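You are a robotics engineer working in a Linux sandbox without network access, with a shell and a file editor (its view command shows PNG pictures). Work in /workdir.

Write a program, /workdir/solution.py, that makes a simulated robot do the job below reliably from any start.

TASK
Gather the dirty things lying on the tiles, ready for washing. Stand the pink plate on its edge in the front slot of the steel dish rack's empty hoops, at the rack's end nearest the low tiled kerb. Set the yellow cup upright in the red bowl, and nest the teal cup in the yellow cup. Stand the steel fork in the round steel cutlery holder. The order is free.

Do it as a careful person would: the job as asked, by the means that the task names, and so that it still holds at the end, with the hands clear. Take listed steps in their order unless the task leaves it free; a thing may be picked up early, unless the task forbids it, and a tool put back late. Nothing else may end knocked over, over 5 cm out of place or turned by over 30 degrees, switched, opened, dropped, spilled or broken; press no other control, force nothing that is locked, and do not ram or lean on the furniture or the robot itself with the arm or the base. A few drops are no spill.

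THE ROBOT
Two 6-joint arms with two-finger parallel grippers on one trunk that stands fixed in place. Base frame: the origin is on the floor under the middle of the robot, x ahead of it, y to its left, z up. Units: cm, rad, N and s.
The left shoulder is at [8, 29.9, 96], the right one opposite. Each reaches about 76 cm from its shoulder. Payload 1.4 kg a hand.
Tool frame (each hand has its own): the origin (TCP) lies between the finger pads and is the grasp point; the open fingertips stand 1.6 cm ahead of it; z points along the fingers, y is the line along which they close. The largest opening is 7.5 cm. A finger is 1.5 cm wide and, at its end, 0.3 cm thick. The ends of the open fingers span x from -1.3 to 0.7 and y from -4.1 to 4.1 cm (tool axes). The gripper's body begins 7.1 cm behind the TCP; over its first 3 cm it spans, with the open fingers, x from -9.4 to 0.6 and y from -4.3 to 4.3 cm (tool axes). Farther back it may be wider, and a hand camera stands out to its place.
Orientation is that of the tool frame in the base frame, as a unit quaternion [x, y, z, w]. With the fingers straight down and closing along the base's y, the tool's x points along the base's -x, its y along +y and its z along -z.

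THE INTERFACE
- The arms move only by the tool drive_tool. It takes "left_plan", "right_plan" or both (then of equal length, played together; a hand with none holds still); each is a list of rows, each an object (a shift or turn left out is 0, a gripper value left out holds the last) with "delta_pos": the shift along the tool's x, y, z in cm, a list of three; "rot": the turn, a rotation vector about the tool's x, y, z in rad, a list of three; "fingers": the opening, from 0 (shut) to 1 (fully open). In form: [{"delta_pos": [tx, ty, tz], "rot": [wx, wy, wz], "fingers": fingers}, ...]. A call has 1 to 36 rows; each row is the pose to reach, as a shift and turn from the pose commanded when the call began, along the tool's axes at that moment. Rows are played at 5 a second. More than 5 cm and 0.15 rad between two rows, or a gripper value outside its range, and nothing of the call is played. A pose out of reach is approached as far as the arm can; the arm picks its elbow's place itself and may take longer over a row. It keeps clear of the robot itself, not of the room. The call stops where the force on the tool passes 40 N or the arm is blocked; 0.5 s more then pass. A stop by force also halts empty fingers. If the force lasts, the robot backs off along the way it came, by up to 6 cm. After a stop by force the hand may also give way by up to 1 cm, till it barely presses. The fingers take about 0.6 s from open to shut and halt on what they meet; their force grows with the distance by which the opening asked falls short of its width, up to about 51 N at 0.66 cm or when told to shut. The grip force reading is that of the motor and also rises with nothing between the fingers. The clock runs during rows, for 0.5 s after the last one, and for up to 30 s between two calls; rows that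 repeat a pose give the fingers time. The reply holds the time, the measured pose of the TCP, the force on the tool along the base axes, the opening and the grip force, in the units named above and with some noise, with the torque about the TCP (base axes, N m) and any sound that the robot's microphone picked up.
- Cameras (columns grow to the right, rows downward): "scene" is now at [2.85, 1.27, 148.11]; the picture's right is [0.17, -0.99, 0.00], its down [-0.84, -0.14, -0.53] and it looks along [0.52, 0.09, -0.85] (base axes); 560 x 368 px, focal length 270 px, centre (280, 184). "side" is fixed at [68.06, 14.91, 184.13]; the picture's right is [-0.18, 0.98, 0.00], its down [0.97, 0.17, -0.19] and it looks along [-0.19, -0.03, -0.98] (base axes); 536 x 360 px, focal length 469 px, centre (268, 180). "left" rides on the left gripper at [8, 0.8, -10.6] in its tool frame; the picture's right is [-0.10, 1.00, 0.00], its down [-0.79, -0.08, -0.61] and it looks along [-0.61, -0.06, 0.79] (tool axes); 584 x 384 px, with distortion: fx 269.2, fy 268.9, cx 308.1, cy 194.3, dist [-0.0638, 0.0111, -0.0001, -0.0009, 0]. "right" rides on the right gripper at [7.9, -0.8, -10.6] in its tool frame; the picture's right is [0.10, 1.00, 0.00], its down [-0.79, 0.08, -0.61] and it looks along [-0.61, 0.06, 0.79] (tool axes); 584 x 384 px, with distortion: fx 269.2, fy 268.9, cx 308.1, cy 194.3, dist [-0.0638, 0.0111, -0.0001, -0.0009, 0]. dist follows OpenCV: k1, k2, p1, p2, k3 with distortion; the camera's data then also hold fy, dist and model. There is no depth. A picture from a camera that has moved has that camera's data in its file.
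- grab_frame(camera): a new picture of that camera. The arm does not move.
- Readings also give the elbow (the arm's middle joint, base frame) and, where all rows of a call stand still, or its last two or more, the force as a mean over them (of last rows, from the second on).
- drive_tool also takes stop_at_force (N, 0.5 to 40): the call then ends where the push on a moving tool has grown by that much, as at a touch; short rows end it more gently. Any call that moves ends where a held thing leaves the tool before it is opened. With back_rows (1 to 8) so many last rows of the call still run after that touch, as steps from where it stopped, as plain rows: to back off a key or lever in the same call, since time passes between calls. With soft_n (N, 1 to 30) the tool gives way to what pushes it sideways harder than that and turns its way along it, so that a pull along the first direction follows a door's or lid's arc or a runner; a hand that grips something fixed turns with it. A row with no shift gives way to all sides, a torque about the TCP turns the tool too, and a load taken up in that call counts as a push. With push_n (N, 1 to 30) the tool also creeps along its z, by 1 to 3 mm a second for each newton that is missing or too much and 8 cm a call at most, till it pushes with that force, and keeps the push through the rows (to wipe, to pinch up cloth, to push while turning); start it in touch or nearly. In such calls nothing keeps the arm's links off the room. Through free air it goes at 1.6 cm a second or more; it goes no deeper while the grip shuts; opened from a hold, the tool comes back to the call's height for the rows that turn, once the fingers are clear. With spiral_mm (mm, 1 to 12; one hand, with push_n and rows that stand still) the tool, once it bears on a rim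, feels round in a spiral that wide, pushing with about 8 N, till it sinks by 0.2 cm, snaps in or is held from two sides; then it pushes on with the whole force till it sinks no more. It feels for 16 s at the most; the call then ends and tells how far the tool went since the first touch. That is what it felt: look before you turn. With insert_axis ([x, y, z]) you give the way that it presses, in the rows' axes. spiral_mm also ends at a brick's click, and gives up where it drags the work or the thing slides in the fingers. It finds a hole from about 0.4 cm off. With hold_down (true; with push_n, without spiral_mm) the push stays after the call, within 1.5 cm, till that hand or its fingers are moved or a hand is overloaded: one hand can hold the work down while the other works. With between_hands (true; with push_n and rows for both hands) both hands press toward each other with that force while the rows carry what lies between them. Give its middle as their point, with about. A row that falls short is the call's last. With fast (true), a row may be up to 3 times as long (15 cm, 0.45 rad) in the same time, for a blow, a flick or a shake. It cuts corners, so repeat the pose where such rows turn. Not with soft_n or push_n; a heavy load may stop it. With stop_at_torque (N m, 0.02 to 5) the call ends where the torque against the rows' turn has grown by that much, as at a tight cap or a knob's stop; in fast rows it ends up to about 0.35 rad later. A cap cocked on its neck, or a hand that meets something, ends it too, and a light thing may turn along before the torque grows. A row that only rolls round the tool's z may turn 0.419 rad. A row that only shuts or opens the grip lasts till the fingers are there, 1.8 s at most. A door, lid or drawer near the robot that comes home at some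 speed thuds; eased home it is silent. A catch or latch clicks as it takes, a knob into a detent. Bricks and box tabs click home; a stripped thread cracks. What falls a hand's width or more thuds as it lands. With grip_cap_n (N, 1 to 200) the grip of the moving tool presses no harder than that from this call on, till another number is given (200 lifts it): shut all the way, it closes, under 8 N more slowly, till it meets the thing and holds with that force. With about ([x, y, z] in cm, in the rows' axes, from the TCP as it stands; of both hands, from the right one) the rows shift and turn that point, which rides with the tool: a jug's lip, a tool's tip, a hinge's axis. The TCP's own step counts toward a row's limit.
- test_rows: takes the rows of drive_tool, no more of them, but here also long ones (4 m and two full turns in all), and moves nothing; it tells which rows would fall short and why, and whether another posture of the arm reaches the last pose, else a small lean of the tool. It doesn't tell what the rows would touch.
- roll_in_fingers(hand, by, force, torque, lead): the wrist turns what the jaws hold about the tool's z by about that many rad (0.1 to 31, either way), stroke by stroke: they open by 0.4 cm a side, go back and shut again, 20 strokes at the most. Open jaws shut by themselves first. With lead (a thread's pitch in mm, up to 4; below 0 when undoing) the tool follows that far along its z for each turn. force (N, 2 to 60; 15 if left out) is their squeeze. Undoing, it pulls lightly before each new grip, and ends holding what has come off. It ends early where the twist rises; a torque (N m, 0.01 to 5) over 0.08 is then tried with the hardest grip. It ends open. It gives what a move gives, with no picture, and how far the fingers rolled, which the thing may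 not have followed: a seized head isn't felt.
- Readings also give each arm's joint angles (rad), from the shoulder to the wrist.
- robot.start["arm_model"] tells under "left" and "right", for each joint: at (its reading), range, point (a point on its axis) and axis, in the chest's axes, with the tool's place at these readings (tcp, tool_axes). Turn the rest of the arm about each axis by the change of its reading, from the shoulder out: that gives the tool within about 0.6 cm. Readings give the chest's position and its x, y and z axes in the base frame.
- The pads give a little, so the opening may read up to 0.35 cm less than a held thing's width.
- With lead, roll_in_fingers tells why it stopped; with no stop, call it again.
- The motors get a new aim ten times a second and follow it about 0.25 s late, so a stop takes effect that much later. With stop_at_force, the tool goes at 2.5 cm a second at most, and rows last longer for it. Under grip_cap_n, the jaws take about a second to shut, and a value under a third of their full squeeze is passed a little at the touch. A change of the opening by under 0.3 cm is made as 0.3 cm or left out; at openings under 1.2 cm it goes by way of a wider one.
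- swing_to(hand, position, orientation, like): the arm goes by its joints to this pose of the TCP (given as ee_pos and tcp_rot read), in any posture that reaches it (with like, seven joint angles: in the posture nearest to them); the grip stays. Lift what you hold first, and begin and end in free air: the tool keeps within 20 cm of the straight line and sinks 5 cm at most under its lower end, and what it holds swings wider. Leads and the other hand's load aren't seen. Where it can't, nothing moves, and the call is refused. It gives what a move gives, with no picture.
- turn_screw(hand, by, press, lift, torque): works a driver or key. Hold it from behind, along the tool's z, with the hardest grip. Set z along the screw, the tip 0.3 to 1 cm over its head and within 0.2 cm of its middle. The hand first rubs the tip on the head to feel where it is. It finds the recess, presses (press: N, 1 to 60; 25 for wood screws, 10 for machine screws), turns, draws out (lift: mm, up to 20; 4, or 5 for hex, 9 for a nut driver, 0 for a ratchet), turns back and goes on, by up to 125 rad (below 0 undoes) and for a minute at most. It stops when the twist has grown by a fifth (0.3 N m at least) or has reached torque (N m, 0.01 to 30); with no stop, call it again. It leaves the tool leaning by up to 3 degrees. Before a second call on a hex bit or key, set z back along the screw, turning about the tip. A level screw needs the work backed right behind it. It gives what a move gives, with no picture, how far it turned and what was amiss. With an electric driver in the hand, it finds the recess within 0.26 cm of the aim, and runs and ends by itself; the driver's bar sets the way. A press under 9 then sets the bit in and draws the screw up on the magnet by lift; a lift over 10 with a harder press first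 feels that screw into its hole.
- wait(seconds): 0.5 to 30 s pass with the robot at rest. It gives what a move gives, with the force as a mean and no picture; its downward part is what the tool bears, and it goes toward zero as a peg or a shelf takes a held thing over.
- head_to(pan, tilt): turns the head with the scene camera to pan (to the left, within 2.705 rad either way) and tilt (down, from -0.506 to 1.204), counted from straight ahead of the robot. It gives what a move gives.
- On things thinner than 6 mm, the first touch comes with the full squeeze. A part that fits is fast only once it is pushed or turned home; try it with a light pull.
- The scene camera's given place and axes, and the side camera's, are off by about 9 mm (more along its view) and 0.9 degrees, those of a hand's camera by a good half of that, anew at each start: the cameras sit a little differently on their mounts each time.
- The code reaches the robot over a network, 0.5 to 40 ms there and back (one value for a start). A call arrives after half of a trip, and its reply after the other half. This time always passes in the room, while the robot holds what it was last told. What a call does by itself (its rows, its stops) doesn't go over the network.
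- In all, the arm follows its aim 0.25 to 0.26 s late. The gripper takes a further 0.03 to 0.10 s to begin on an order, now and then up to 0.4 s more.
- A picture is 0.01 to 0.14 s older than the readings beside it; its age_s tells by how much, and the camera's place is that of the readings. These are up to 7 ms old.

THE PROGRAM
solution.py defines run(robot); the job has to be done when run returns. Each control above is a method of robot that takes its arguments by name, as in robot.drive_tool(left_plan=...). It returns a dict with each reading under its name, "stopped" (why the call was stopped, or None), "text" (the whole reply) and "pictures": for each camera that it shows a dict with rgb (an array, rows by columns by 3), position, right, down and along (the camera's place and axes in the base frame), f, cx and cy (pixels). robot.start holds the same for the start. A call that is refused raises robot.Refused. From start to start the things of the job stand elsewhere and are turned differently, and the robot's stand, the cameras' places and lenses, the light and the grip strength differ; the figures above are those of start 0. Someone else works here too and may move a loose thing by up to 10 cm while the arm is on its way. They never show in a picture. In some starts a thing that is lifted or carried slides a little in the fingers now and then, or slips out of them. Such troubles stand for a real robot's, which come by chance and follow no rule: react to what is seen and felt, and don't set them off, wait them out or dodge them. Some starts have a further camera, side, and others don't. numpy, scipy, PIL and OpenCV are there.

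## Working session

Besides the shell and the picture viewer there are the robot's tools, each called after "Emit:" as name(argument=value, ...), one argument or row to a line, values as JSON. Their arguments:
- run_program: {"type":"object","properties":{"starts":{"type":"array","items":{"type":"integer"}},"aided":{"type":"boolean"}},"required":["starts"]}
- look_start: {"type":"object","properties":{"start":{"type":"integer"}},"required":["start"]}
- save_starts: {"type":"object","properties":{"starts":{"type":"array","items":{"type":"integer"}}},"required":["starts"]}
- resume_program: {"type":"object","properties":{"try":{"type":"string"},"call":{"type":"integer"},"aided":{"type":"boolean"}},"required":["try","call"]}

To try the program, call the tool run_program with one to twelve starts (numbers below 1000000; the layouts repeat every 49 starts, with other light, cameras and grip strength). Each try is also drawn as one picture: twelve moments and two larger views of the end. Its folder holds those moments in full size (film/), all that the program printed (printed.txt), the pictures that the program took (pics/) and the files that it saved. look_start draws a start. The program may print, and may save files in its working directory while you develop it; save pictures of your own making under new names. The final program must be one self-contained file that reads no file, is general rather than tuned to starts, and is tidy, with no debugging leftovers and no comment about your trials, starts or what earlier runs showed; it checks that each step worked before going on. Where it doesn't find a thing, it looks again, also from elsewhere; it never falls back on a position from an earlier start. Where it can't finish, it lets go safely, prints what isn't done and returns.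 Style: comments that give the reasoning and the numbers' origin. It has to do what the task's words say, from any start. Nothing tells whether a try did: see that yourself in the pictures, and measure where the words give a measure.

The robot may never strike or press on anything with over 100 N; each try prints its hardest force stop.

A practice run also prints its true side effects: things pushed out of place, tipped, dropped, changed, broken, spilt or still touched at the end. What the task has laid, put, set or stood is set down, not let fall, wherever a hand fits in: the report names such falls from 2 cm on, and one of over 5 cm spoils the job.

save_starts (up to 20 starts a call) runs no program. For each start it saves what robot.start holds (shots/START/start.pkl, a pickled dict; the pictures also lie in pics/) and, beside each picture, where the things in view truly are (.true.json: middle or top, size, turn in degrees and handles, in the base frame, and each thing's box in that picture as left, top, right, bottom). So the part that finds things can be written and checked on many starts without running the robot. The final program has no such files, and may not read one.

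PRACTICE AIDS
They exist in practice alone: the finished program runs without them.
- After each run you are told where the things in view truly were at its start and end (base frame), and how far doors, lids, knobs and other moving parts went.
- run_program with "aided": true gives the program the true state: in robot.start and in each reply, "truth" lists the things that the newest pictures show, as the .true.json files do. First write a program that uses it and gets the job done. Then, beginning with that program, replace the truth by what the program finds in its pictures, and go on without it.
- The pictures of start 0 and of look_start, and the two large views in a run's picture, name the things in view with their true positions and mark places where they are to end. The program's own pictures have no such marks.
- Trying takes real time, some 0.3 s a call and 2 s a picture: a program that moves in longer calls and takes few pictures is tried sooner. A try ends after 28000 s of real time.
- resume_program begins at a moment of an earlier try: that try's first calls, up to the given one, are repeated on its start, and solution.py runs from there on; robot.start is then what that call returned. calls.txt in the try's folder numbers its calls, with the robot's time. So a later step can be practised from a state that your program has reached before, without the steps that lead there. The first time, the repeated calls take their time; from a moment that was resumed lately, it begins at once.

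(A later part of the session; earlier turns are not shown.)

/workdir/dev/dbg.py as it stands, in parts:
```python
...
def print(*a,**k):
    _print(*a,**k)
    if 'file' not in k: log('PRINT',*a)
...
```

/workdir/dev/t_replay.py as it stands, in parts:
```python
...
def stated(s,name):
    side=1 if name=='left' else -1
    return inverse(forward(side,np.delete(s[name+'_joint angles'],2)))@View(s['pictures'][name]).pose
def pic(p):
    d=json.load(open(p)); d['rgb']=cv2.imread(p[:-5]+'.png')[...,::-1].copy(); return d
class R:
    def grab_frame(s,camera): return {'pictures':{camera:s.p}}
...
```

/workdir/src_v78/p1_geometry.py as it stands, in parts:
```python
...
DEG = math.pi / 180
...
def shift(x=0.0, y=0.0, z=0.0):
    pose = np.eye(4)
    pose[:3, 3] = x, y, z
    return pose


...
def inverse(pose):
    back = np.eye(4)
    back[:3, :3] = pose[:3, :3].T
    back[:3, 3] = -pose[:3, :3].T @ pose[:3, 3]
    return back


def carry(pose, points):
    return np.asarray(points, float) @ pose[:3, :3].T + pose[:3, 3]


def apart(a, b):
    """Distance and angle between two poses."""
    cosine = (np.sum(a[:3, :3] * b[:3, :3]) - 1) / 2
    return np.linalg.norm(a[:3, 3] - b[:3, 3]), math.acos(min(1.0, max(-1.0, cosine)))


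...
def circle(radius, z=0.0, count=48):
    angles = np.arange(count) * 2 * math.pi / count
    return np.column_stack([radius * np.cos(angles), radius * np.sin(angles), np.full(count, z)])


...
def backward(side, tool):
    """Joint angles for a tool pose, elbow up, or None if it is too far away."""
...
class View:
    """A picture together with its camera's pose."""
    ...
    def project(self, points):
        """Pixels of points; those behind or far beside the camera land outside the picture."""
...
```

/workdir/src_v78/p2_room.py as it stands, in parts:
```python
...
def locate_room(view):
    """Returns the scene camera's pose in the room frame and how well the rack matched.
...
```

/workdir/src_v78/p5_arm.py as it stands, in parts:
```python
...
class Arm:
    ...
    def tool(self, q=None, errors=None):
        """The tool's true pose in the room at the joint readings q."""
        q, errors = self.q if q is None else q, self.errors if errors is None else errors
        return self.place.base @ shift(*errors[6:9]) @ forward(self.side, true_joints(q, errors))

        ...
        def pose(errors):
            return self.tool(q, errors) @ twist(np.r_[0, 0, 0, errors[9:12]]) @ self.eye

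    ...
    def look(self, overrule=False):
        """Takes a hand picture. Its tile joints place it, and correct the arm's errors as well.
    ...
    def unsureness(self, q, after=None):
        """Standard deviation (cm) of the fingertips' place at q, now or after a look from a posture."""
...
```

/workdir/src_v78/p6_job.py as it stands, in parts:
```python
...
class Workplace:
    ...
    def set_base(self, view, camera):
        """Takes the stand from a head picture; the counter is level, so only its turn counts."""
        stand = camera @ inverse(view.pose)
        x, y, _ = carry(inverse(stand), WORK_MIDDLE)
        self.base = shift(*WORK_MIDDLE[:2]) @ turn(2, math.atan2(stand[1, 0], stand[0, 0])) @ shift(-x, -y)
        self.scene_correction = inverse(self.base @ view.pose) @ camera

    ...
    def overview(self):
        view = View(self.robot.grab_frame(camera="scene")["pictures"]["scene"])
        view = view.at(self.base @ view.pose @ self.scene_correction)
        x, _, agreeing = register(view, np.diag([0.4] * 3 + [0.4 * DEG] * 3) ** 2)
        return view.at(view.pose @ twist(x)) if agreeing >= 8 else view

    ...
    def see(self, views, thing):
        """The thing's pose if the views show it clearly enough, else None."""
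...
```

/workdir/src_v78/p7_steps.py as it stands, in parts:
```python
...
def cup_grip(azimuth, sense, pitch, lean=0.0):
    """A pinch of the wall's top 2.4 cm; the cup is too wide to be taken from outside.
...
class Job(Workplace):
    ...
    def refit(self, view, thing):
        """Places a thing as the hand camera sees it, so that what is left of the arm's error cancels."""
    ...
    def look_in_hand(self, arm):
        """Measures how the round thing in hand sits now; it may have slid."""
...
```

```bash
cd /workdir && cat src/p6_job.py
```

```text
# --------------------------------------------------------------------------------------------
# Knowing the place: where the things are, where they belong, and from where to see them
# --------------------------------------------------------------------------------------------
WORK_MIDDLE = np.array([-35.0, -12.0, TILES])
YELLOW_SEAT, TEAL_SEAT = 76.0, 80.5            # the bowl's floor; the taper stops a cup 4.5 cm higher
UNKNOWN_THINGS = (COUNTER_EDGE, -10, -52, 24, 0, HOLDER_TOP + 0.5)   # all of them fit under this box
LOOKOUTS = [(-48, -22), (-48, 8), (-28, 5), (-30, -30), (-48, -40), (-36, -12)]   # cover the tiles


def pointing(heading, pitch, roll=0.0):
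    """A tool orientation: fingers down, raised by pitch toward the heading, then rolled."""
    return turn(2, heading) @ turn(1, -pitch) @ FINGERS_DOWN @ turn(2, roll)


def in_slot(x, lean, up=0.0, spin=0.0):
    """The plate on edge, hollow side to the front and leaning that way; spin turns it in itself.

    Its rim rests at x on the two rails, 7.9 cm to each side and thus 7.2 cm below its middle.
    """
    return (shift(x, -0.3, RAIL_TOP - 0.1 + up) @ turn(1, -lean) @ shift(z=7.2)
            @ turn(1, -math.pi / 2) @ shift(z=-3.3) @ turn(2, spin))


class Workplace:
    def __init__(self, robot):
        self.robot, self.reading = robot, robot.start
        self.base = None                       # the robot's base in the room frame
        self.plate = Round("pink plate", PLATE_RINGS, (-55, -10), 0.24, PLATE_SPHERES)
        self.bowl = Round("red bowl", BOWL_RINGS, (-10, 22), 0.45)
        self.yellow = Round("yellow cup", CUP_RINGS, (26, 65), 0.42, CUP_SPHERES)
        self.teal = Round("teal cup", CUP_RINGS, (160, 205), 0.28, CUP_SPHERES)
        self.holder = Round("cutlery holder", HOLDER_RINGS)
        self.fork = Thing("fork", FORK_POINTS, FORK_SPHERES)
        self.dishes = [self.bowl, self.teal, self.yellow, self.plate]
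        self.things = [*self.dishes, self.holder, self.fork]
        self.placed = set()                    # the things last seen where they belong
        self.doubtful = set()                  # those that may have fallen over
        self.fork_may_stand = False            # from when it is let go until it is seen on the tiles
        self.searching = True                  # while so, something unseen may be anywhere
        self.last_overview = None              # the head's picture from before the last step
        self.arms = [Arm(self, "left"), Arm(self, "right")]

    def other(self, arm):
        return self.arms[arm is self.arms[0]]

    def obstacles(self, arm, ignore=(), hollow=()):
        """Boxes, cylinders and spheres to keep clear of; the hand may reach into hollow things."""
        boxes = np.vstack([FIXED_BOXES, UNKNOWN_THINGS]) if self.searching else FIXED_BOXES
        cylinders, spheres = list(FIXED_CYLINDERS), [PAN_HANDLE, *self.other(arm).spheres()]
        for thing in self.things:
            if thing.pose is None or thing in ignore or thing is arm.thing:
                continue
            points = carry(thing.pose, thing.points)
            if thing is self.holder and self.fork_may_stand:
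                cylinders.append((*thing.pose[:2, 3], 9, 94))        # the handle may lean any way
            if thing is self.fork:
                spheres.append(carry_spheres(thing.pose, thing.spheres))
            elif thing in hollow:
                spheres.append(np.column_stack([points, np.full(len(points), 0.2)]))
            else:
                middle = (points.min(0) + points.max(0))[:2] / 2
                cylinders.append((*middle, np.linalg.norm(points[:, :2] - middle, axis=1).max(),
                                  points[:, 2].max()))
        return boxes, np.array(cylinders), np.vstack(spheres)

    # ---- the head camera ----

    def set_base(self, view, camera):
        """Takes the stand from a head picture; the counter is level, so only its turn counts."""
        stand = camera @ inverse(view.pose)
        x, y, _ = carry(inverse(stand), WORK_MIDDLE)
        self.base = shift(*WORK_MIDDLE[:2]) @ turn(2, math.atan2(stand[1, 0], stand[0, 0])) @ shift(-x, -y)
        self.scene_correction = inverse(self.base @ view.pose) @ camera

    def find_room(self):
        view = View(self.reading["pictures"]["scene"])
        pan = self.reading["head pan, tilt"][0]
        for aside in (0, 0.5, -0.5, None):
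            camera, match = locate_room(view)
            if match > 0.12:                   # 0.15 with half of the hoops hidden, 0.3 with all
                self.set_base(view, camera)
                x, y, z = carry(inverse(self.base), WORK_MIDDLE + (8, 0, 0)) - (0, 0, 148)
                self.robot.head_to(pan=math.atan2(y, x), tilt=min(1.2, math.atan2(-z, math.hypot(x, y))))
                return
            if aside is not None:
                self.robot.head_to(pan=pan + aside, tilt=0.8)
                view = View(self.robot.grab_frame(camera="scene")["pictures"]["scene"])
        raise Trouble("the dish rack is not in sight")

    def overview(self):
        view = View(self.robot.grab_frame(camera="scene")["pictures"]["scene"])
        view = view.at(self.base @ view.pose @ self.scene_correction)
        x, _, agreeing = register(view, np.diag([0.4] * 3 + [0.4 * DEG] * 3) ** 2)
        return view.at(view.pose @ twist(x)) if agreeing >= 8 else view

    # ---- the hand cameras ----

    def park(self, arm):
        """Folds an arm that is over the tiles out to its own side, as far as the room allows."""
        hand, _ = arm.spheres()
        if hand[:, 1].max() < -44 or hand[:, 1].min() > 40:
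            return
        obstacles = self.obstacles(arm)
        postures = [np.array([-yaw * DEG, lean, 1.65 - lean, 1.45, math.pi / 2, 0])
                    for yaw in range(70, -21, -10) for lean in (-0.1, -0.3)]
        for goal in sorted(postures, key=lambda q: -min(arm.clearance(q, obstacles), 5))[:3]:
            try:
                if np.abs(arm.q - goal).max() > 0.1:
                    arm.travel(goal)
                return
            except Trouble as trouble:
                print(f"parking: {trouble}")

    def viewpoints(self, arm, target):
        """Free postures from which the hand camera sees the target past the fingers, with costs."""
        obstacles, found = self.obstacles(arm), []
        x, y, _ = target - carry(self.base, (6, 30 * arm.side, 0))
        sight = arm.eye[:3, :3] @ unit((0, -0.3, 1))         # the picture's free upper half
        for distance, pitch, swing, roll in itertools.product(
                (28, 34, 42), (-15, 0, 15, 30, 45), (0, -35, 35), (0, -70, 70)):
            pose = (shift(*target) @ pointing(math.atan2(y, x) + swing * DEG, pitch * DEG, roll * DEG)
                    @ shift(*-(arm.eye[:3, 3] + distance * sight)))
            q = arm.posture(pose)
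            if slack(q) > 0.15 and arm.clearance(q, obstacles) > 4.5:
                slant = math.acos(-(pose[:3, :3] @ sight)[2])
                line = np.linspace((*target, 0), (*(pose @ arm.eye)[:3, 3], 4), 15)
                hidden = box_gaps(carry_spheres(inverse(self.base), line), OWN_BOXES).min() < 0
                found.append((distance / 10 + 3 * slant + abs(swing) / 50 + abs(roll) / 80 + 3 * hidden, q))
        return sorted(found, key=lambda f: f[0])

    def calibrate(self, arm, poses):
        """Shows the tile joints to the hand camera until the fingertips' place in these poses is known."""
        postures = [arm.posture(pose) for pose in poses]
        for target in ((-36, -12), (-32, -6), (-40, -22), (-36, -12), (-42, -6)):
            worst = max(postures, key=arm.unsureness)
            if arm.unsureness(worst) < 0.28:
                return
            choices = self.viewpoints(arm, np.array([*target, TILES]))[:40]
            if choices:
                arm.travel(min(choices, key=lambda c: arm.unsureness(worst, after=c[1]) + c[0] / 60)[1])
                arm.look(overrule=True)
        if max(map(arm.unsureness, postures)) > 0.7:
            raise Trouble(f"the {arm.name} hand camera finds no tile joints")

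    def look_at(self, spot, earlier=()):
        """A picture of a spot by an empty hand, 30 degrees off the earlier ones; None if none gets there."""
        target = np.array([*spot, TILES + 3])

        def cost(choice):
            cost, arm, q = choice
            sight = unit((arm.tool(q) @ arm.eye)[:3, 3] - target)
            return cost + sum(12 * max(0, sight @ unit(view.pose[:3, 3] - target) - 0.85) for view in earlier)

        choices = [(cost + 10 * arm.boxed_in, arm, q) for arm in self.arms if arm.thing is None
                   for cost, q in self.viewpoints(arm, target)]
        for _, arm, q in sorted(choices, key=cost)[:3]:
            try:
                if self.other(arm).thing is None:
                    self.park(self.other(arm))
                self.calibrate(arm, [arm.tool(q)])
                arm.travel(q)
                return arm.look(overrule=True)
            except Trouble as trouble:
                print(f"looking: {trouble}")
        return None

    # ---- finding the things ----

    def goal(self, thing):
        """Where a round thing belongs, if it has such a place."""
        if thing is self.plate:
            return in_slot(-0.5, 0)
        if thing is not self.bowl and self.bowl.pose is not None:
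            return shift(*self.bowl.pose[:2, 3], YELLOW_SEAT if thing is self.yellow else TEAL_SEAT)
        return None

    def in_place(self, thing, pose):
        """Whether this pose is the thing's goal. The plate may lean by 20 degrees on a hoop."""
        goal = self.goal(thing)
        if goal is None or pose is None:
            return False
        off = np.abs(carry(pose, thing.middle) - carry(goal, thing.middle))
        tilt = math.acos(min(1, pose[:3, 2] @ goal[:3, 2]))
        return np.all(off < (2.8, 2.8, 2.2)) and tilt < (32 if thing is self.plate else 14) * DEG

    def holder_clue(self, views):
        return max((search_holder(view, self.dishes) for view in views), key=lambda fit: fit[1])

    def fork_clue(self, views):
        """Where the stained tines suggest the fork, and how strongly; views that agree add up."""
        last = FORK_RESTS[0] if self.fork.pose is None else way_up(self.fork.pose)
        best = (None, 0.0)
        for rest, likelihood in zip(FORK_RESTS, FORK_ODDS) if len(views) > 1 else [(last, 1)]:
            fits = [fit for fit in (search_fork(view, self.things[:-1], rest) for view in views) if fit[1] > 0]
            for pose, _ in sorted(fits, key=lambda fit: -fit[1]):
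                support = sum(score for other, score in fits if np.all(np.less(apart(pose, other), (2, 0.15))))
                if likelihood * support > best[1]:
                    best = (pose, likelihood * support)
        return best

    def see_fork(self, views):
        """Only the edges in a hand picture tell which way up a fork lies that may have fallen."""
        pose, support = self.fork_clue(views)
        if pose is None or len(views) == 1:
            return pose if support > FORK_CLUE and self.fork not in self.doubtful else None
        choices = [(likelihood, [fit_fork(view, pose, rest) for view in views[1:]])
                   for rest, likelihood in zip(FORK_RESTS, FORK_ODDS)]
        _, fits = max(choices, key=lambda choice: sum((choice[0] * score) ** 4 for _, score in choice[1]))
        close, score = max(fits, key=lambda fit: fit[1])
        if score > (0.33 if support > FORK_CLUE else 0.42):
            return close
        return pose if support > FORK_CLUE and len(views) > 3 else None

    def see(self, views, thing):
        """The thing's pose if the views show it clearly enough, else None."""
        if thing is self.holder:
            pose, score = self.holder_clue(views)
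            return pose if score > 0.26 else None                    # it scores 0.3 or more, others 0.2
        if thing is self.fork:
            return self.see_fork(views)
        goal = self.goal(thing)
        if thing is self.yellow and self.teal in self.placed:
            return goal                        # mostly hidden, but nothing else holds the teal cup there
        # One outline fits a standing thing as well as a lying or a raised one, so one view will
        # only do for a thing that is untouched or still where it was.
        at_goal, was_there = LOOSE if thing is self.plate else SLIDING / 2, self.in_place(thing, thing.pose)
        if thing.pose is not None and thing not in self.doubtful:
            start, spread = (goal, at_goal) if was_there else (thing.pose, SLIDING / 2)
            for view in views:
                pose, share = fit_outline([view], thing, start, spread)
                if share > 0.5 and self.in_place(thing, pose) == was_there:
                    return pose
        spots = colour_spots(views, thing)
        fits = [best_fit(views, thing, [shift(*spot, TILES) for spot in spots], SLIDING)]
        if len(views) == 1:
            return fits[0][0] if thing.pose is None and thing not in self.doubtful and fits[0][1] > 0.45 else None
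        if goal is not None:
            fits.append(fit_outline(views, thing, goal, at_goal))
        if thing.pose is not None or thing in self.doubtful:
            pose, share = best_fit(views, thing, tumbled(views, thing), LOOSE)
            if pose is not None:               # with more freedom it always fits a little better
                fits += [(pose, share / 1.15), fit_outline(views, thing, settled(thing, pose), SLIDING)]
        pose, share = max(fits, key=lambda fit: fit[1])
        if self.in_place(thing, pose) and pose[2, 2] > 0.99:         # upright in its place, a cup's height is known
            pose = shift(*pose[:2, 3], goal[2, 3])
        return pose if share > (1.05 if thing in self.doubtful else 0.6) else None

    def hints(self, views, thing):
        """Spots where something like the thing shows, too faintly to be sure."""
        if thing is self.fork:
            pose, support = self.fork_clue(views)
            return [carry(pose, fork_points(3.0))[:2]] if support > FORK_CLUE / 2 else []
        if thing is self.holder:
            pose, score = self.holder_clue(views)
            return [pose[:2, 3]] if score > 0.18 else []
        return colour_spots(views, thing)

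    def search(self, views, thing):
        """Adds hand pictures until a thing is seen: where it seems to show, where it was, all over."""
        pose = self.see(views[:1], thing)
        if pose is None and len(views) > 1:
            pose = self.see(views, thing)
        spots, looks = ([] if thing.pose is None else [thing.pose[:2, 3]]) + LOOKOUTS, 0
        while pose is None and spots:
            hints = self.hints(views, thing) if looks % 4 < 3 else []
            view, looks = self.look_at(hints[0] if hints else spots.pop(0), views), looks + 1
            if view is not None:
                views.append(view)
                pose = self.see(views, thing)
        return pose

    def fork_stands(self, views):
        """Whether the fork was let go inside the holder, and does not lie on the tiles now.

        Steel may not show against steel; where its handle does, that outweighs a faint clue on the tiles.
        """
        fork, holder = self.fork.pose, self.holder.pose
        if fork is None or holder is None or math.dist(fork[:3, 3], (*holder[:2, 3], HOLDER_TOP - 2)) > 6:
            return False
        views += filter(None, [self.look_at(holder[:2, 3], views)])
        return self.fork_clue(views)[1] < FORK_CLUE * (1 + new_handle(self.last_overview, views[0], holder))

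    def survey(self):
        """Finds all things anew: with the head, and what that leaves open with the hands."""
        self.searching = True
        for arm in self.arms:
            self.park(arm)
        views = [self.overview()]
        for thing in self.things:
            if thing is self.fork and (thing in self.placed or self.fork_stands(views)):
                self.placed.add(thing)
                continue
            thing.pose = self.search(views, thing)
            if thing.pose is None:
                self.doubtful.add(thing)
            else:
                self.doubtful.discard(thing)
            self.placed.discard(thing)
            if thing in self.dishes and self.in_place(thing, thing.pose):
                self.placed.add(thing)
        self.fork_may_stand &= self.fork.pose is None or self.fork in self.placed
        for arm in self.arms:
            self.park(arm)
        self.searching, self.last_overview = False, views[0]
```

```bash
cd /workdir/dev && OMP_NUM_THREADS=1 timeout 400 python t_replay.py 078_start42; ls ../runs/078_start42 ../runs/078_start42/film ../runs/078_start42/pics
```

```text
[array([  7.92,   0.81, -10.74]), array([  7.94,   0.82, -10.76]), array([  7.92,   0.82, -10.75]), array([  7.95,   0.77, -10.71])]
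078_start42 21 [('009l', 13, 0, 0.4), ('011l', 5, 0, 0.8), ('014l', 16, 0, 0.2), ('016l', 10, 0, 0.2), ('029l', 0, 0, 0.0), ('048l', 11, 0, 0.0), ('053l', 3, 0, 0.0), ('061l', 11, 0, 0.0), ('071l', 13, 0, 0.0), ('080l', 3, 0, 0.0), ('093l', 0, 0, 0.0), ('098l', 0, 0, 0.0), ('110l', 7, 0, 0.1), ('120l', 0, 0, 0.0), ('143r', 23, 0, 1.9), ('146r', 17, 0, 0.0), ('148r', 9, 0, 0.1), ('153r', 19, 0, 0.2), ('158r', 5, 0, 0.0), ('173l', 19, 0, 0.0), ('193r', 28, 0, 0.1)]
../runs/078_start42:
calls.txt
film
film.png
pics
printed.txt
solution.py

../runs/078_start42/film:
00_0s.png
01_27s.png
02_44s.png
03_67s.png
04_96s.png
05_112s.png
06_134s.png
07_158s.png
08_198s.png
09_241s.png
10_274s.png
11_318s.png

../runs/078_start42/pics:
000_left.json
000_left.png
000_right.json
000_right.png
000_scene.json
000_scene.png
000_side.json
000_side.png
006_scene.json
006_scene.png
009_left.json
009_left.png
011_left.json
011_left.png
014_left.json
014_left.png
016_left.json
016_left.png
029_left.json
029_left.png
046_scene.json
046_scene.png
048_left.json
048_left.png
053_left.json
053_left.png
061_left.json
061_left.png
069_scene.json
069_scene.png
071_left.json
071_left.png
080_left.json
080_left.png
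091_scene.json
091_scene.png
093_left.json
093_left.png
098_left.json
098_left.png
108_scene.json
108_scene.png
110_left.json
110_left.png
120_left.json
120_left.png
141_scene.json
141_scene.png
143_right.json
143_right.png
146_right.json
146_right.png
148_right.json
148_right.png
151_scene.json
151_scene.png
153_right.json
153_right.png
158_right.json
158_right.png
171_scene.json
171_scene.png
173_left.json
173_left.png
181_scene.json
181_scene.png
190_scene.json
190_scene.png
193_right.json
193_right.png
```

```bash
cd /workdir && cat dev/resume.py dev/dbg.py dev/build.sh; python - <<'E'
import cv2,numpy as np
D='runs/078_start42/'
ims=[cv2.imread(D+p) for p in ('pics/006_scene.png','pics/029_left.png','pics/046_scene.png','film/02_44s.png')]
ims=[cv2.resize(i,(760,500)) for i in ims]
cv2.imwrite('/tmp/m0.png',np.vstack([np.hstack(ims[:2]),np.hstack(ims[2:])]))
E
```

```text
# ---- resuming ----
_run_dbg=run
class _Res:
    def __init__(s,r):
        s.r=r; s.start=dict(r.wait(seconds=0.5)); s.start['pictures']={c:r.grab_frame(camera=c)['pictures'][c] for c in('scene','left','right')}
    def __getattr__(s,n): return getattr(s.r,n)
def run(robot): _run_dbg(_Res(robot))


# ---- experiment helpers ----
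import pickle, time, traceback
np.set_printoptions(precision=2,suppress=True,linewidth=170)
_log=open('log.txt','w'); _views=[]
def log(*a): print(*a,file=_log,flush=True)
_print=print
def print(*a,**k):
    _print(*a,**k)
    if 'file' not in k: log('PRINT',*a)
def desc(P):
    return f"{P[:3,3]} z-axis {P[:3,2]} tilt {math.degrees(math.acos(max(-1,min(1,P[2,2])))):.1f}"
def _save(name,v,T,gap,place):
    d=dict(v.__dict__); d.pop('grey'); d.pop('hsv')
    with open('views.pkl','ab') as f: pickle.dump((name,d,T,gap,{t.name:t.pose for t in place.things},[(a.thing and a.thing.name,a.held,a.tool()) for a in place.arms]),f)
    _views.append(name); return len(_views)-1
_look=Arm.look
def _look2(self,**kw):
    v=_look(self,**kw); k=_save(self.name,v,self.tool(),self.gap,self.place); log('  look',k,self.name,'sd %.2f'%self.unsureness(self.q)); return v
Arm.look=_look2
_ov=Workplace.overview
def _ov2(self):
    v=_ov(self); log('  overview',_save('scene',v,None,None,self)); return v
Workplace.overview=_ov2
def _notes(r): return [l for l in r['text'].split('\n') if any(w in l.lower() for w in('reach','sound','heard','thud','micro','left the'))] or ''
_play=Arm.play
def _play2(self,path,*a,**k):
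    goal=self.tool(path[-1]); n=len(path)
    try: _play(self,path,*a,**k)
    finally:
        r=self.place.reading; T=self.tool()
        log(f"   t={r['t']:.1f} {self.name} {n} rows at",T[:3,3],'err',T[:3,3]-goal[:3,3],'%.1f deg'%(apart(T,goal)[1]/DEG),'F',np.array(r[self.name+'_force']),'gap',self.gap,r[self.name+'_grasp_force'],'slack %.2f'%slack(self.q),r['stopped'] or '',_notes(r))
Arm.play=_play2
_fing=Arm.fingers
def _fing2(self,gap,**k):
    _fing(self,gap,**k); r=self.place.reading; log(f"   t={r['t']:.1f} fingers",gap,'->',self.gap,r[self.name+'_grasp_force'],self.tool()[:3,3],'F',np.array(r[self.name+'_force']),r['stopped'] or '',_notes(r))
Arm.fingers=_fing2
def _wrap(cls,name,after=None):
    f=getattr(cls,name)
    def g(self,*a,**k):
        t0=time.process_time(); log(f'>{name}',*[getattr(x,'name','') for x in a])
        try: r=f(self,*a,**k)
        except Trouble as t: log(f'!{name}:',t); raise
        if after: after(self,r,*a)
        if time.process_time()-t0>3: log(f'<{name} cpu {time.process_time()-t0:.0f}s')
        return r
    setattr(cls,name,g)
def _sv(self,r):
    for t in self.things: log('    ',t.name,None if t.pose is None else (t.pose[:3,3].round(1).tolist(),round(math.atan2(t.pose[1,0],t.pose[0,0])/DEG),round(math.acos(min(1,t.pose[2,2]))/DEG)),'PLACED' if t in self.placed else '')
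_wrap(Workplace,'survey',_sv); _wrap(Arm,'back_out')
for _n in 'look_at move_fork sweep_fork slide move_cup draw_plate tip_up set_yellow nest_teal rack_plate stand_fork reach_for lift let_go recover'.split(): _wrap(Job,_n)
_wrap(Job,'refit',lambda s,r,v,t:log('     ->',t.pose[:3,3],round(math.atan2(t.pose[1,0],t.pose[0,0])/DEG)))
_wrap(Job,'look_in_hand',lambda s,r,a:log('     held',untwist(a.held)[:3],a.held[:3,2],a.held[:3,0]))
_run=run
_last={}
_NAMES=('pink plate','red bowl','yellow cup','teal cup','fork','steel spoon holder')
def tlog(job,*names,r=None):
    r=r or job.robot.grab_frame(camera='side')
    for t in r.get('truth',[]):
        if t['name'] in (names or _NAMES) and 'centre' in t:
            c=carry(job.base,t['centre']); key=(*np.round(c*2),t.get('tilt'))
            if names or _last.get(t['name'])!=key:
                _last[t['name']]=key
                est=''
                for a in job.arms:
                    if a.thing and a.thing.name==t['name']:
                        P=a.tool()@a.held; est=f'  IN HAND est-true {carry(P,getattr(a.thing,"middle",(0,0,1.1)))-c} est tilt {math.acos(P[2,2])/DEG:.0f}'
                log('      TRUE',t['name'],c,'tilt',t.get('tilt'),'yaw %.0f'%(t.get('yaw',0)+math.atan2(job.base[1,0],job.base[0,0])/DEG),t.get('foot_top_z'),est)
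_init=Workplace.__init__
class _Spy:
    def __init__(s,robot,job): s.r=robot; s.job=job
    def __getattr__(s,n): return getattr(s.r,n)
    def grab_frame(s,camera):
        r=s.r.grab_frame(camera=camera)
        if s.job.base is not None and camera!='side': tlog(s.job,r=r)
        return r
def _init2(self,robot): _init(self,_Spy(robot,self))
Workplace.__init__=_init2
def run(robot):
    try: _run(robot)
    except BaseException: log(traceback.format_exc()); raise
_route=Arm.route
def _route2(self,start,end,obstacles,gap=None,**k):
    r=_route(self,start,end,obstacles,gap,**k)
    if r is None:
        p=self.place; robot,reading=p.robot,p.reading
        p.robot=None; p.reading={k:v for k,v in reading.items() if k!='pictures'}
        d=dict(name=self.name,start=start,end=end,obstacles=obstacles,gap=gap,base=p.base,reading=p.reading,errors=self.errors,shy=self.shyness,thing=self.thing and self.thing.name,held=self.held,poses={t.name:t.pose for t in p.things})
        with open('noway.pkl','ab') as f: pickle.dump(d,f)
        p.robot,p.reading=robot,reading
        log('NOWAY start',self.gaps(start,obstacles,gap).round(1),'end',self.gaps(end,obstacles,gap).round(1))
    return r
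Arm.route=_route2
#!/bin/bash
# usage: build.sh [extra files]
cd /workdir; cat src/p[0-9]*.py "$@" > solution.py; python3 -c "import ast;ast.parse(open('solution.py').read())"; wc -l solution.py
```

View /tmp/m0.png

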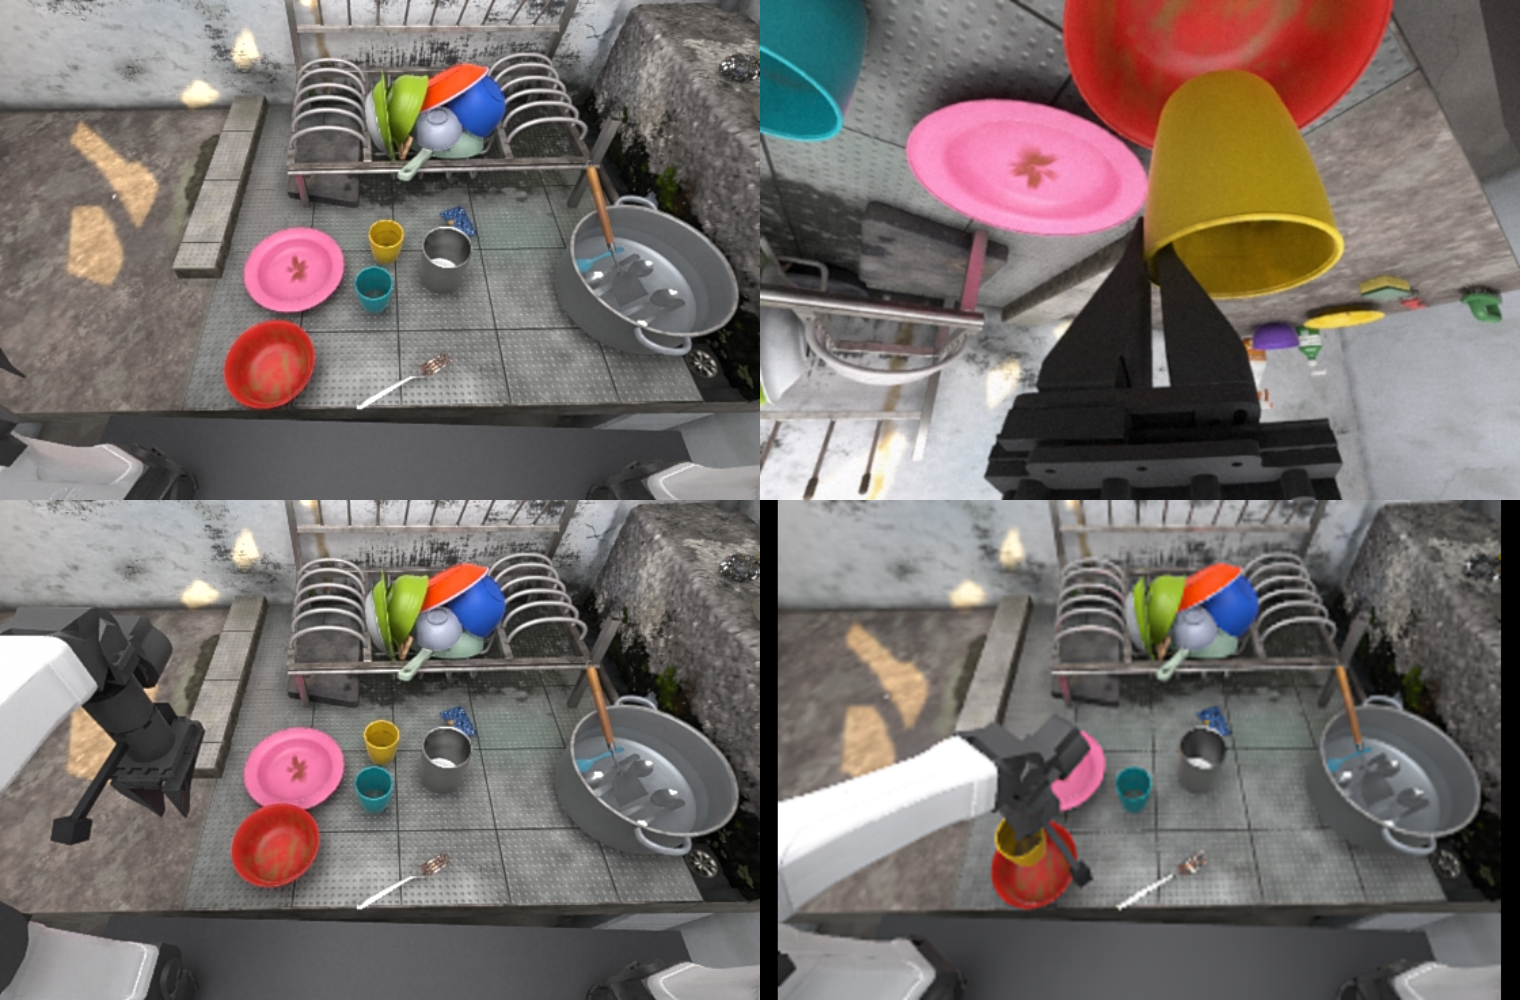

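```bash
cd /workdir && cat > solution.py <<'E'
def run(robot):
    r=robot.start
    print(r['text'][:900])
    for c in ('left','scene'):
        g=robot.grab_frame(camera=c)
        for t in g.get('truth',[]):
            if t['name'] in ('red bowl','yellow cup'): print(c,{k:v for k,v in t.items() if k in('name','centre','tilt','yaw','foot_top_z')})
E
cat > dev/t_42.py <<'E'
from t_replay import *
run='078_start42'
D=f'/workdir/runs/{run}/pics/'
np.set_printoptions(precision=2,suppress=True,linewidth=170)
r=R(); r.start=dict(s0); r.start['pictures']={c:pic(D+f'000_{c}.json') for c in('scene','left','right')}
for n,side in(('left',1),('right',-1)):
    q=backward(side,View(r.start['pictures'][n]).pose@inverse(stated(s0,n))); r.start[n+'_joint angles']=np.insert(q,2,0)
w=Job(r); v=View(r.start['pictures']['scene']); cam,m=locate_room(v); w.set_base(v,cam)
r.p=pic(D+'006_scene.json'); ov=w.overview()
for t in w.dishes: t.pose=w.see([ov],t); print(t.name,t.pose[:3,3],'base',carry(inverse(w.base),t.pose[:3,3]))
a=w.arms[0]
for k in ('009','011','014','016','029'):
    r.p=pic(D+k+'_left.json'); q=backward(1,View(r.p).pose@inverse(a.stated_eye)); w.reading['left_joint angles']=np.insert(q,2,0)
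    if k=='016': w.reading['left_finger_gap']=4
    if k=='029':
        w.reading['left_finger_gap']=0.5; w.reading['left_grasp_force']=25
        break
    v=a.look(overrule=k!='016'); print(k,q,a.tool()[:3,3],a.unsureness(q),a.errors[:6]/DEG,a.errors[6:9])
    if k=='016': w.refit(v,w.yellow); print('yellow',w.yellow.pose[:3,3])
print(q,a.tool(),a.unsureness(q))
best=min(((apart(a.tool()@cup_grip(az*DEG,s,p*DEG).held,shift(*w.bowl.pose[:2,3],84))[1],az,s,p) for az in range(0,360,15) for s in(1,-1) for p in(10,20,30)))
print(best); g=cup_grip(best[1]*DEG,best[2],best[3]*DEG)
a.thing,a.held=w.yellow,g.held
print('nominal cup',(a.tool()@a.held)[:3,3],(a.tool()@a.held)[:3,2])
v=w.look_in_hand(a); P=a.tool()@a.held; print('seen cup',P[:3,3],P[:3,2],'base mid',carry(inverse(w.base)@P,(0,0,4)))
w.refit(v,w.bowl); print('bowl',w.bowl.pose[:3,3],'base',carry(inverse(w.base),w.bowl.pose[:3,3]))
print(w.base)
im=v.rgb.copy()
for t,P in((w.yellow,P),(w.bowl,w.bowl.pose),(w.plate,w.plate.pose),(w.teal,w.teal.pose)):
    for u in v.project(carry(P,t.points)):
        if abs(u).max()<900: cv2.circle(im,tuple(int(round(c)) for c in u),1,(0,255,0),-1)
cv2.imwrite('/tmp/m0.png',cv2.resize(im,None,fx=1.6,fy=1.6)[...,::-1])
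E
cd dev && OMP_NUM_THREADS=1 timeout 300 python t_42.py
```

```text
red bowl [-51.62   7.99  75.  ] base [26.81 20.16 75.  ]
teal cup [-36.67 -10.61  75.  ] base [42.33  2.03 75.  ]
yellow cup [-24.44 -13.28  75.  ] base [54.64 -0.25 75.  ]
pink plate [-29.81   6.65  75.  ] base [48.65 19.5  75.  ]
009 [0.61 0.82 0.96 1.34 1.57 1.78] [-36.05 -13.48  90.08] 0.29800404180807594 [ 0.13  0.33  0.15  3.14  0.56 -0.  ] [ 1.46 -0.95  0.21]
011 [0.44 0.15 2.23 0.2  1.53 1.16] [-39.56  -3.64  86.26] 0.24940168948925076 [ 0.32 -0.    0.27  4.19  0.41  0.19] [ 1.94 -1.14 -0.41]
014 [ 0.9  -0.14  2.6  -0.17  1.59 -1.19] [-46.44  -7.45  88.28] 0.21107424104180073 [ 0.11 -0.12  0.28  4.51  0.45 -0.05] [ 1.96 -1.36 -0.51]
016 [ 0.57  0.76  1.16  0.65  1.31 -0.49] [-27.88 -15.08  88.51] 0.1950481291855632 [ 0.41 -0.04  0.26  4.32  0.75  0.07] [ 1.96 -1.29 -0.51]
yellow [-24.73 -13.    75.34]
[ 0.65 -0.15  2.19  0.94  2.07  1.45] [[ -0.61  -0.71   0.37 -48.85]
 [ -0.62   0.71   0.34   5.36]
 [ -0.5   -0.02  -0.87  91.86]
 [  0.     0.     0.     1.  ]] 0.2217065857249557
(0.02265854146812088, 135, -1, 30)
nominal cup [-46.28   2.75  84.74] [-0.01  0.02  1.  ]
seen cup [-52.45   6.11  87.42] [0.14 0.19 0.97] base mid [26.57 19.03 91.3 ]
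bowl [-51.42   8.09  75.24] base [27.   20.26 75.24]
[[  1.     0.03   0.   -79.04]
 [ -0.03   1.     0.   -11.32]
 [  0.     0.     1.     0.  ]
 [  0.     0.     0.     1.  ]]
```

Emit:
resume_program(
  try="078_start42",
  call=22,
  aided=true,
)

```text
start 42: the program ran to its end; ended at 44 s after 2 calls; force stops 0; side effects: dirty cup is still touched; picture: runs/079_start42/film.png
truly, at the start (base frame, cm): pink plate middle [48.7, 21.1, 76.7], turned -88.0 degrees; left front plate slot top [78.5, 15.6, 84.5], turned -88.0 degrees; yellow cup middle [54.5, 1.4, 79.0], turned -88.0 degrees; dirty bowl top [26.8, 21.6, 76.0], turned 13.0 degrees; teal cup middle [42.3, 3.6, 79.0], turned -109.0 degrees; dirty cup top [54.5, 1.4, 75.6], turned -88.0 degrees; fork middle [25.5, -2.5, 76.1], turned -61.0 degrees; spoon holder top [49.0, -10.9, 75.4], turned -88.0 degrees; steel wok turner middle [53.9, -44.5, 85.1], turned -155.0 degrees; big wash pot middle [45.1, -48.7, 81.3], turned -101.0 degrees; steel spoon holder middle [49.0, -10.9, 80.8], turned -88.0 degrees; blue scouring sponge middle [63.9, -16.2, 75.9]; red bowl middle [26.8, 21.6, 78.2], turned 13.0 degrees; small white bowl middle [79.4, -10.0, 92.6], turned 13.0 degrees
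truly, at the end (base frame, cm): pink plate middle [48.7, 21.1, 76.7], turned -88.0 degrees; left front plate slot top [78.5, 15.6, 84.5], turned -88.0 degrees; yellow cup middle [27.4, 21.6, 88.6], turned 26.0 degrees; dirty bowl top [26.8, 21.6, 76.0], turned 13.0 degrees; teal cup middle [42.3, 3.6, 79.0], turned -109.0 degrees; dirty cup top [27.5, 21.7, 85.2], turned 26.0 degrees; fork middle [25.5, -2.5, 76.1], turned -61.0 degrees; spoon holder top [49.0, -10.9, 75.4], turned -88.0 degrees; red bowl middle [26.8, 21.6, 78.2], turned 13.0 degrees; steel spoon holder middle [49.0, -10.9, 80.8], turned -88.0 degrees; big wash pot middle [45.1, -48.7, 81.3], turned -101.0 degrees; steel wok turner middle [53.9, -44.5, 85.1], turned -155.0 degrees
t: 43.6
left_ee_pos: [29.19, 17.74, 92.53]
left_tcp_rot: [-0.396, 0.881, 0.057, 0.252]
left_force: [1.6, 0.2, -0.2]
left_torque: [-0.1, 0.06, -0.05]
left_finger_gap: 0.43
left_grasp_force: 23.2
left_joint angles: [0.646, -0.15, 0.0, 2.189, 0.944, 2.072, 1.45]
left_elbow: [4.49, 31.2, 122.11]
right_ee_pos: [12.79, -49.23, 102.26]
right_tcp_rot: [0.571, 0.82, -0.009, 0.02]
right_force: [0.3, 2.4, -2.4]
right_torque: [-0.01, 0.04, 0.01]
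right_finger_gap: 7.51
right_grasp_force: 0.0
right_joint angles: [-1.236, -0.119, 0.0, 1.761, 1.456, 1.562, -0.019]
right_elbow: [5.61, -28.9, 122.2]
left joints allow a turn about the tool's z of: [3.84, -0.524]
chest position: [0.01, 0.01, 96.01]
chest axes: [[1.0, 0.0, 0.0], [0.0, 1.0, 0.0], [0.0, 0.0, 1.0]]
head pan, tilt: [0.017, 0.951]
left {'name': 'yellow cup', 'centre': [27.4, 21.6, 88.6], 'yaw': 26.0, 'tilt': 3, 'foot_top_z': [84.4, 92.9]}
left {'name': 'red bowl', 'centre': [26.8, 21.6, 78.2], 'yaw': 13.0, 'tilt': 0, 'foot_top_z': [75.0, 81.5]}
scene {'name': 'yellow cup', 'centre': [27.4, 21.6, 88.6], 'yaw': 26.0, 'tilt': 3, 'foot_top_z': [84.4, 92.9]}
scene {'name': 'red bowl', 'centre': [26.8, 21.6, 78.2], 'yaw': 13.0, 'tilt': 0, 'foot_top_z': [75.0, 81.5]}
```

Emit:
resume_program(
  try="078_start42",
  call=26,
  aided=true,
)

```text
start 42: the program ran to its end; ended at 48 s after 2 calls; force stops 0; side effects: dirty cup is still touched; picture: runs/080_start42/film.png
truly, at the start (base frame, cm): pink plate middle [48.7, 21.1, 76.7], turned -88.0 degrees; left front plate slot top [78.5, 15.6, 84.5], turned -88.0 degrees; yellow cup middle [54.5, 1.4, 79.0], turned -88.0 degrees; dirty bowl top [26.8, 21.6, 76.0], turned 13.0 degrees; teal cup middle [42.3, 3.6, 79.0], turned -109.0 degrees; dirty cup top [54.5, 1.4, 75.6], turned -88.0 degrees; fork middle [25.5, -2.5, 76.1], turned -61.0 degrees; spoon holder top [49.0, -10.9, 75.4], turned -88.0 degrees; steel wok turner middle [53.9, -44.5, 85.1], turned -155.0 degrees; big wash pot middle [45.1, -48.7, 81.3], turned -101.0 degrees; steel spoon holder middle [49.0, -10.9, 80.8], turned -88.0 degrees; blue scouring sponge middle [63.9, -16.2, 75.9]; red bowl middle [26.8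, 21.6, 78.2], turned 13.0 degrees; small white bowl middle [79.4, -10.0, 92.6], turned 13.0 degrees
truly, at the end (base frame, cm): pink plate middle [48.7, 21.1, 76.7], turned -88.0 degrees; left front plate slot top [78.5, 15.6, 84.5], turned -88.0 degrees; yellow cup middle [28.8, 23.0, 80.3], turned 23.0 degrees; dirty bowl top [26.8, 21.7, 76.0], turned 12.0 degrees; teal cup middle [42.3, 3.6, 79.0], turned -109.0 degrees; dirty cup top [28.7, 23.4, 77.0], turned 23.0 degrees; fork middle [25.5, -2.5, 76.1], turned -61.0 degrees; spoon holder top [49.0, -10.9, 75.4], turned -88.0 degrees; red bowl middle [26.8, 21.7, 78.3], turned 12.0 degrees; steel spoon holder middle [49.0, -10.9, 80.8], turned -88.0 degrees; big wash pot middle [45.1, -48.7, 81.3], turned -101.0 degrees; steel wok turner middle [53.9, -44.5, 85.1], turned -155.0 degrees
t: 48.3
left_ee_pos: [30.57, 18.89, 83.34]
left_tcp_rot: [-0.385, 0.87, 0.085, 0.295]
left_force: [-5.4, -4.2, 22.9]
left_torque: [0.42, 0.76, 0.18]
left_finger_gap: 0.57
left_grasp_force: 25.4
left_joint angles: [0.644, 0.052, 0.0, 2.429, 0.497, 2.176, 1.428]
left_elbow: [8.69, 28.0, 122.41]
right_ee_pos: [12.79, -49.24, 102.26]
right_tcp_rot: [0.571, 0.82, -0.009, 0.02]
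right_force: [0.3, 2.3, -2.5]
right_torque: [0.0, 0.05, 0.01]
right_finger_gap: 7.51
right_grasp_force: 0.0
right_joint angles: [-1.236, -0.119, 0.0, 1.761, 1.456, 1.562, -0.019]
right_elbow: [5.61, -28.9, 122.2]
left joints allow a turn about the tool's z of: [0.175, -0.524]
chest position: [-0.02, -0.02, 96.01]
chest axes: [[1.0, 0.0, 0.0003], [0.0, 1.0, 0.0003], [-0.0003, -0.0003, 1.0]]
head pan, tilt: [0.017, 0.951]
left {'name': 'yellow cup', 'centre': [28.8, 23.0, 80.3], 'yaw': 23.0, 'tilt': 8, 'foot_top_z': [75.8, 84.9]}
left {'name': 'red bowl', 'centre': [26.8, 21.7, 78.3], 'yaw': 12.0, 'tilt': 0, 'foot_top_z': [75.0, 81.6]}
scene {'name': 'yellow cup', 'centre': [28.8, 23.0, 80.3], 'yaw': 23.0, 'tilt': 8, 'foot_top_z': [75.8, 84.9]}
scene {'name': 'red bowl', 'centre': [26.8, 21.7, 78.3], 'yaw': 12.0, 'tilt': 0, 'foot_top_z': [75.0, 81.6]}
```

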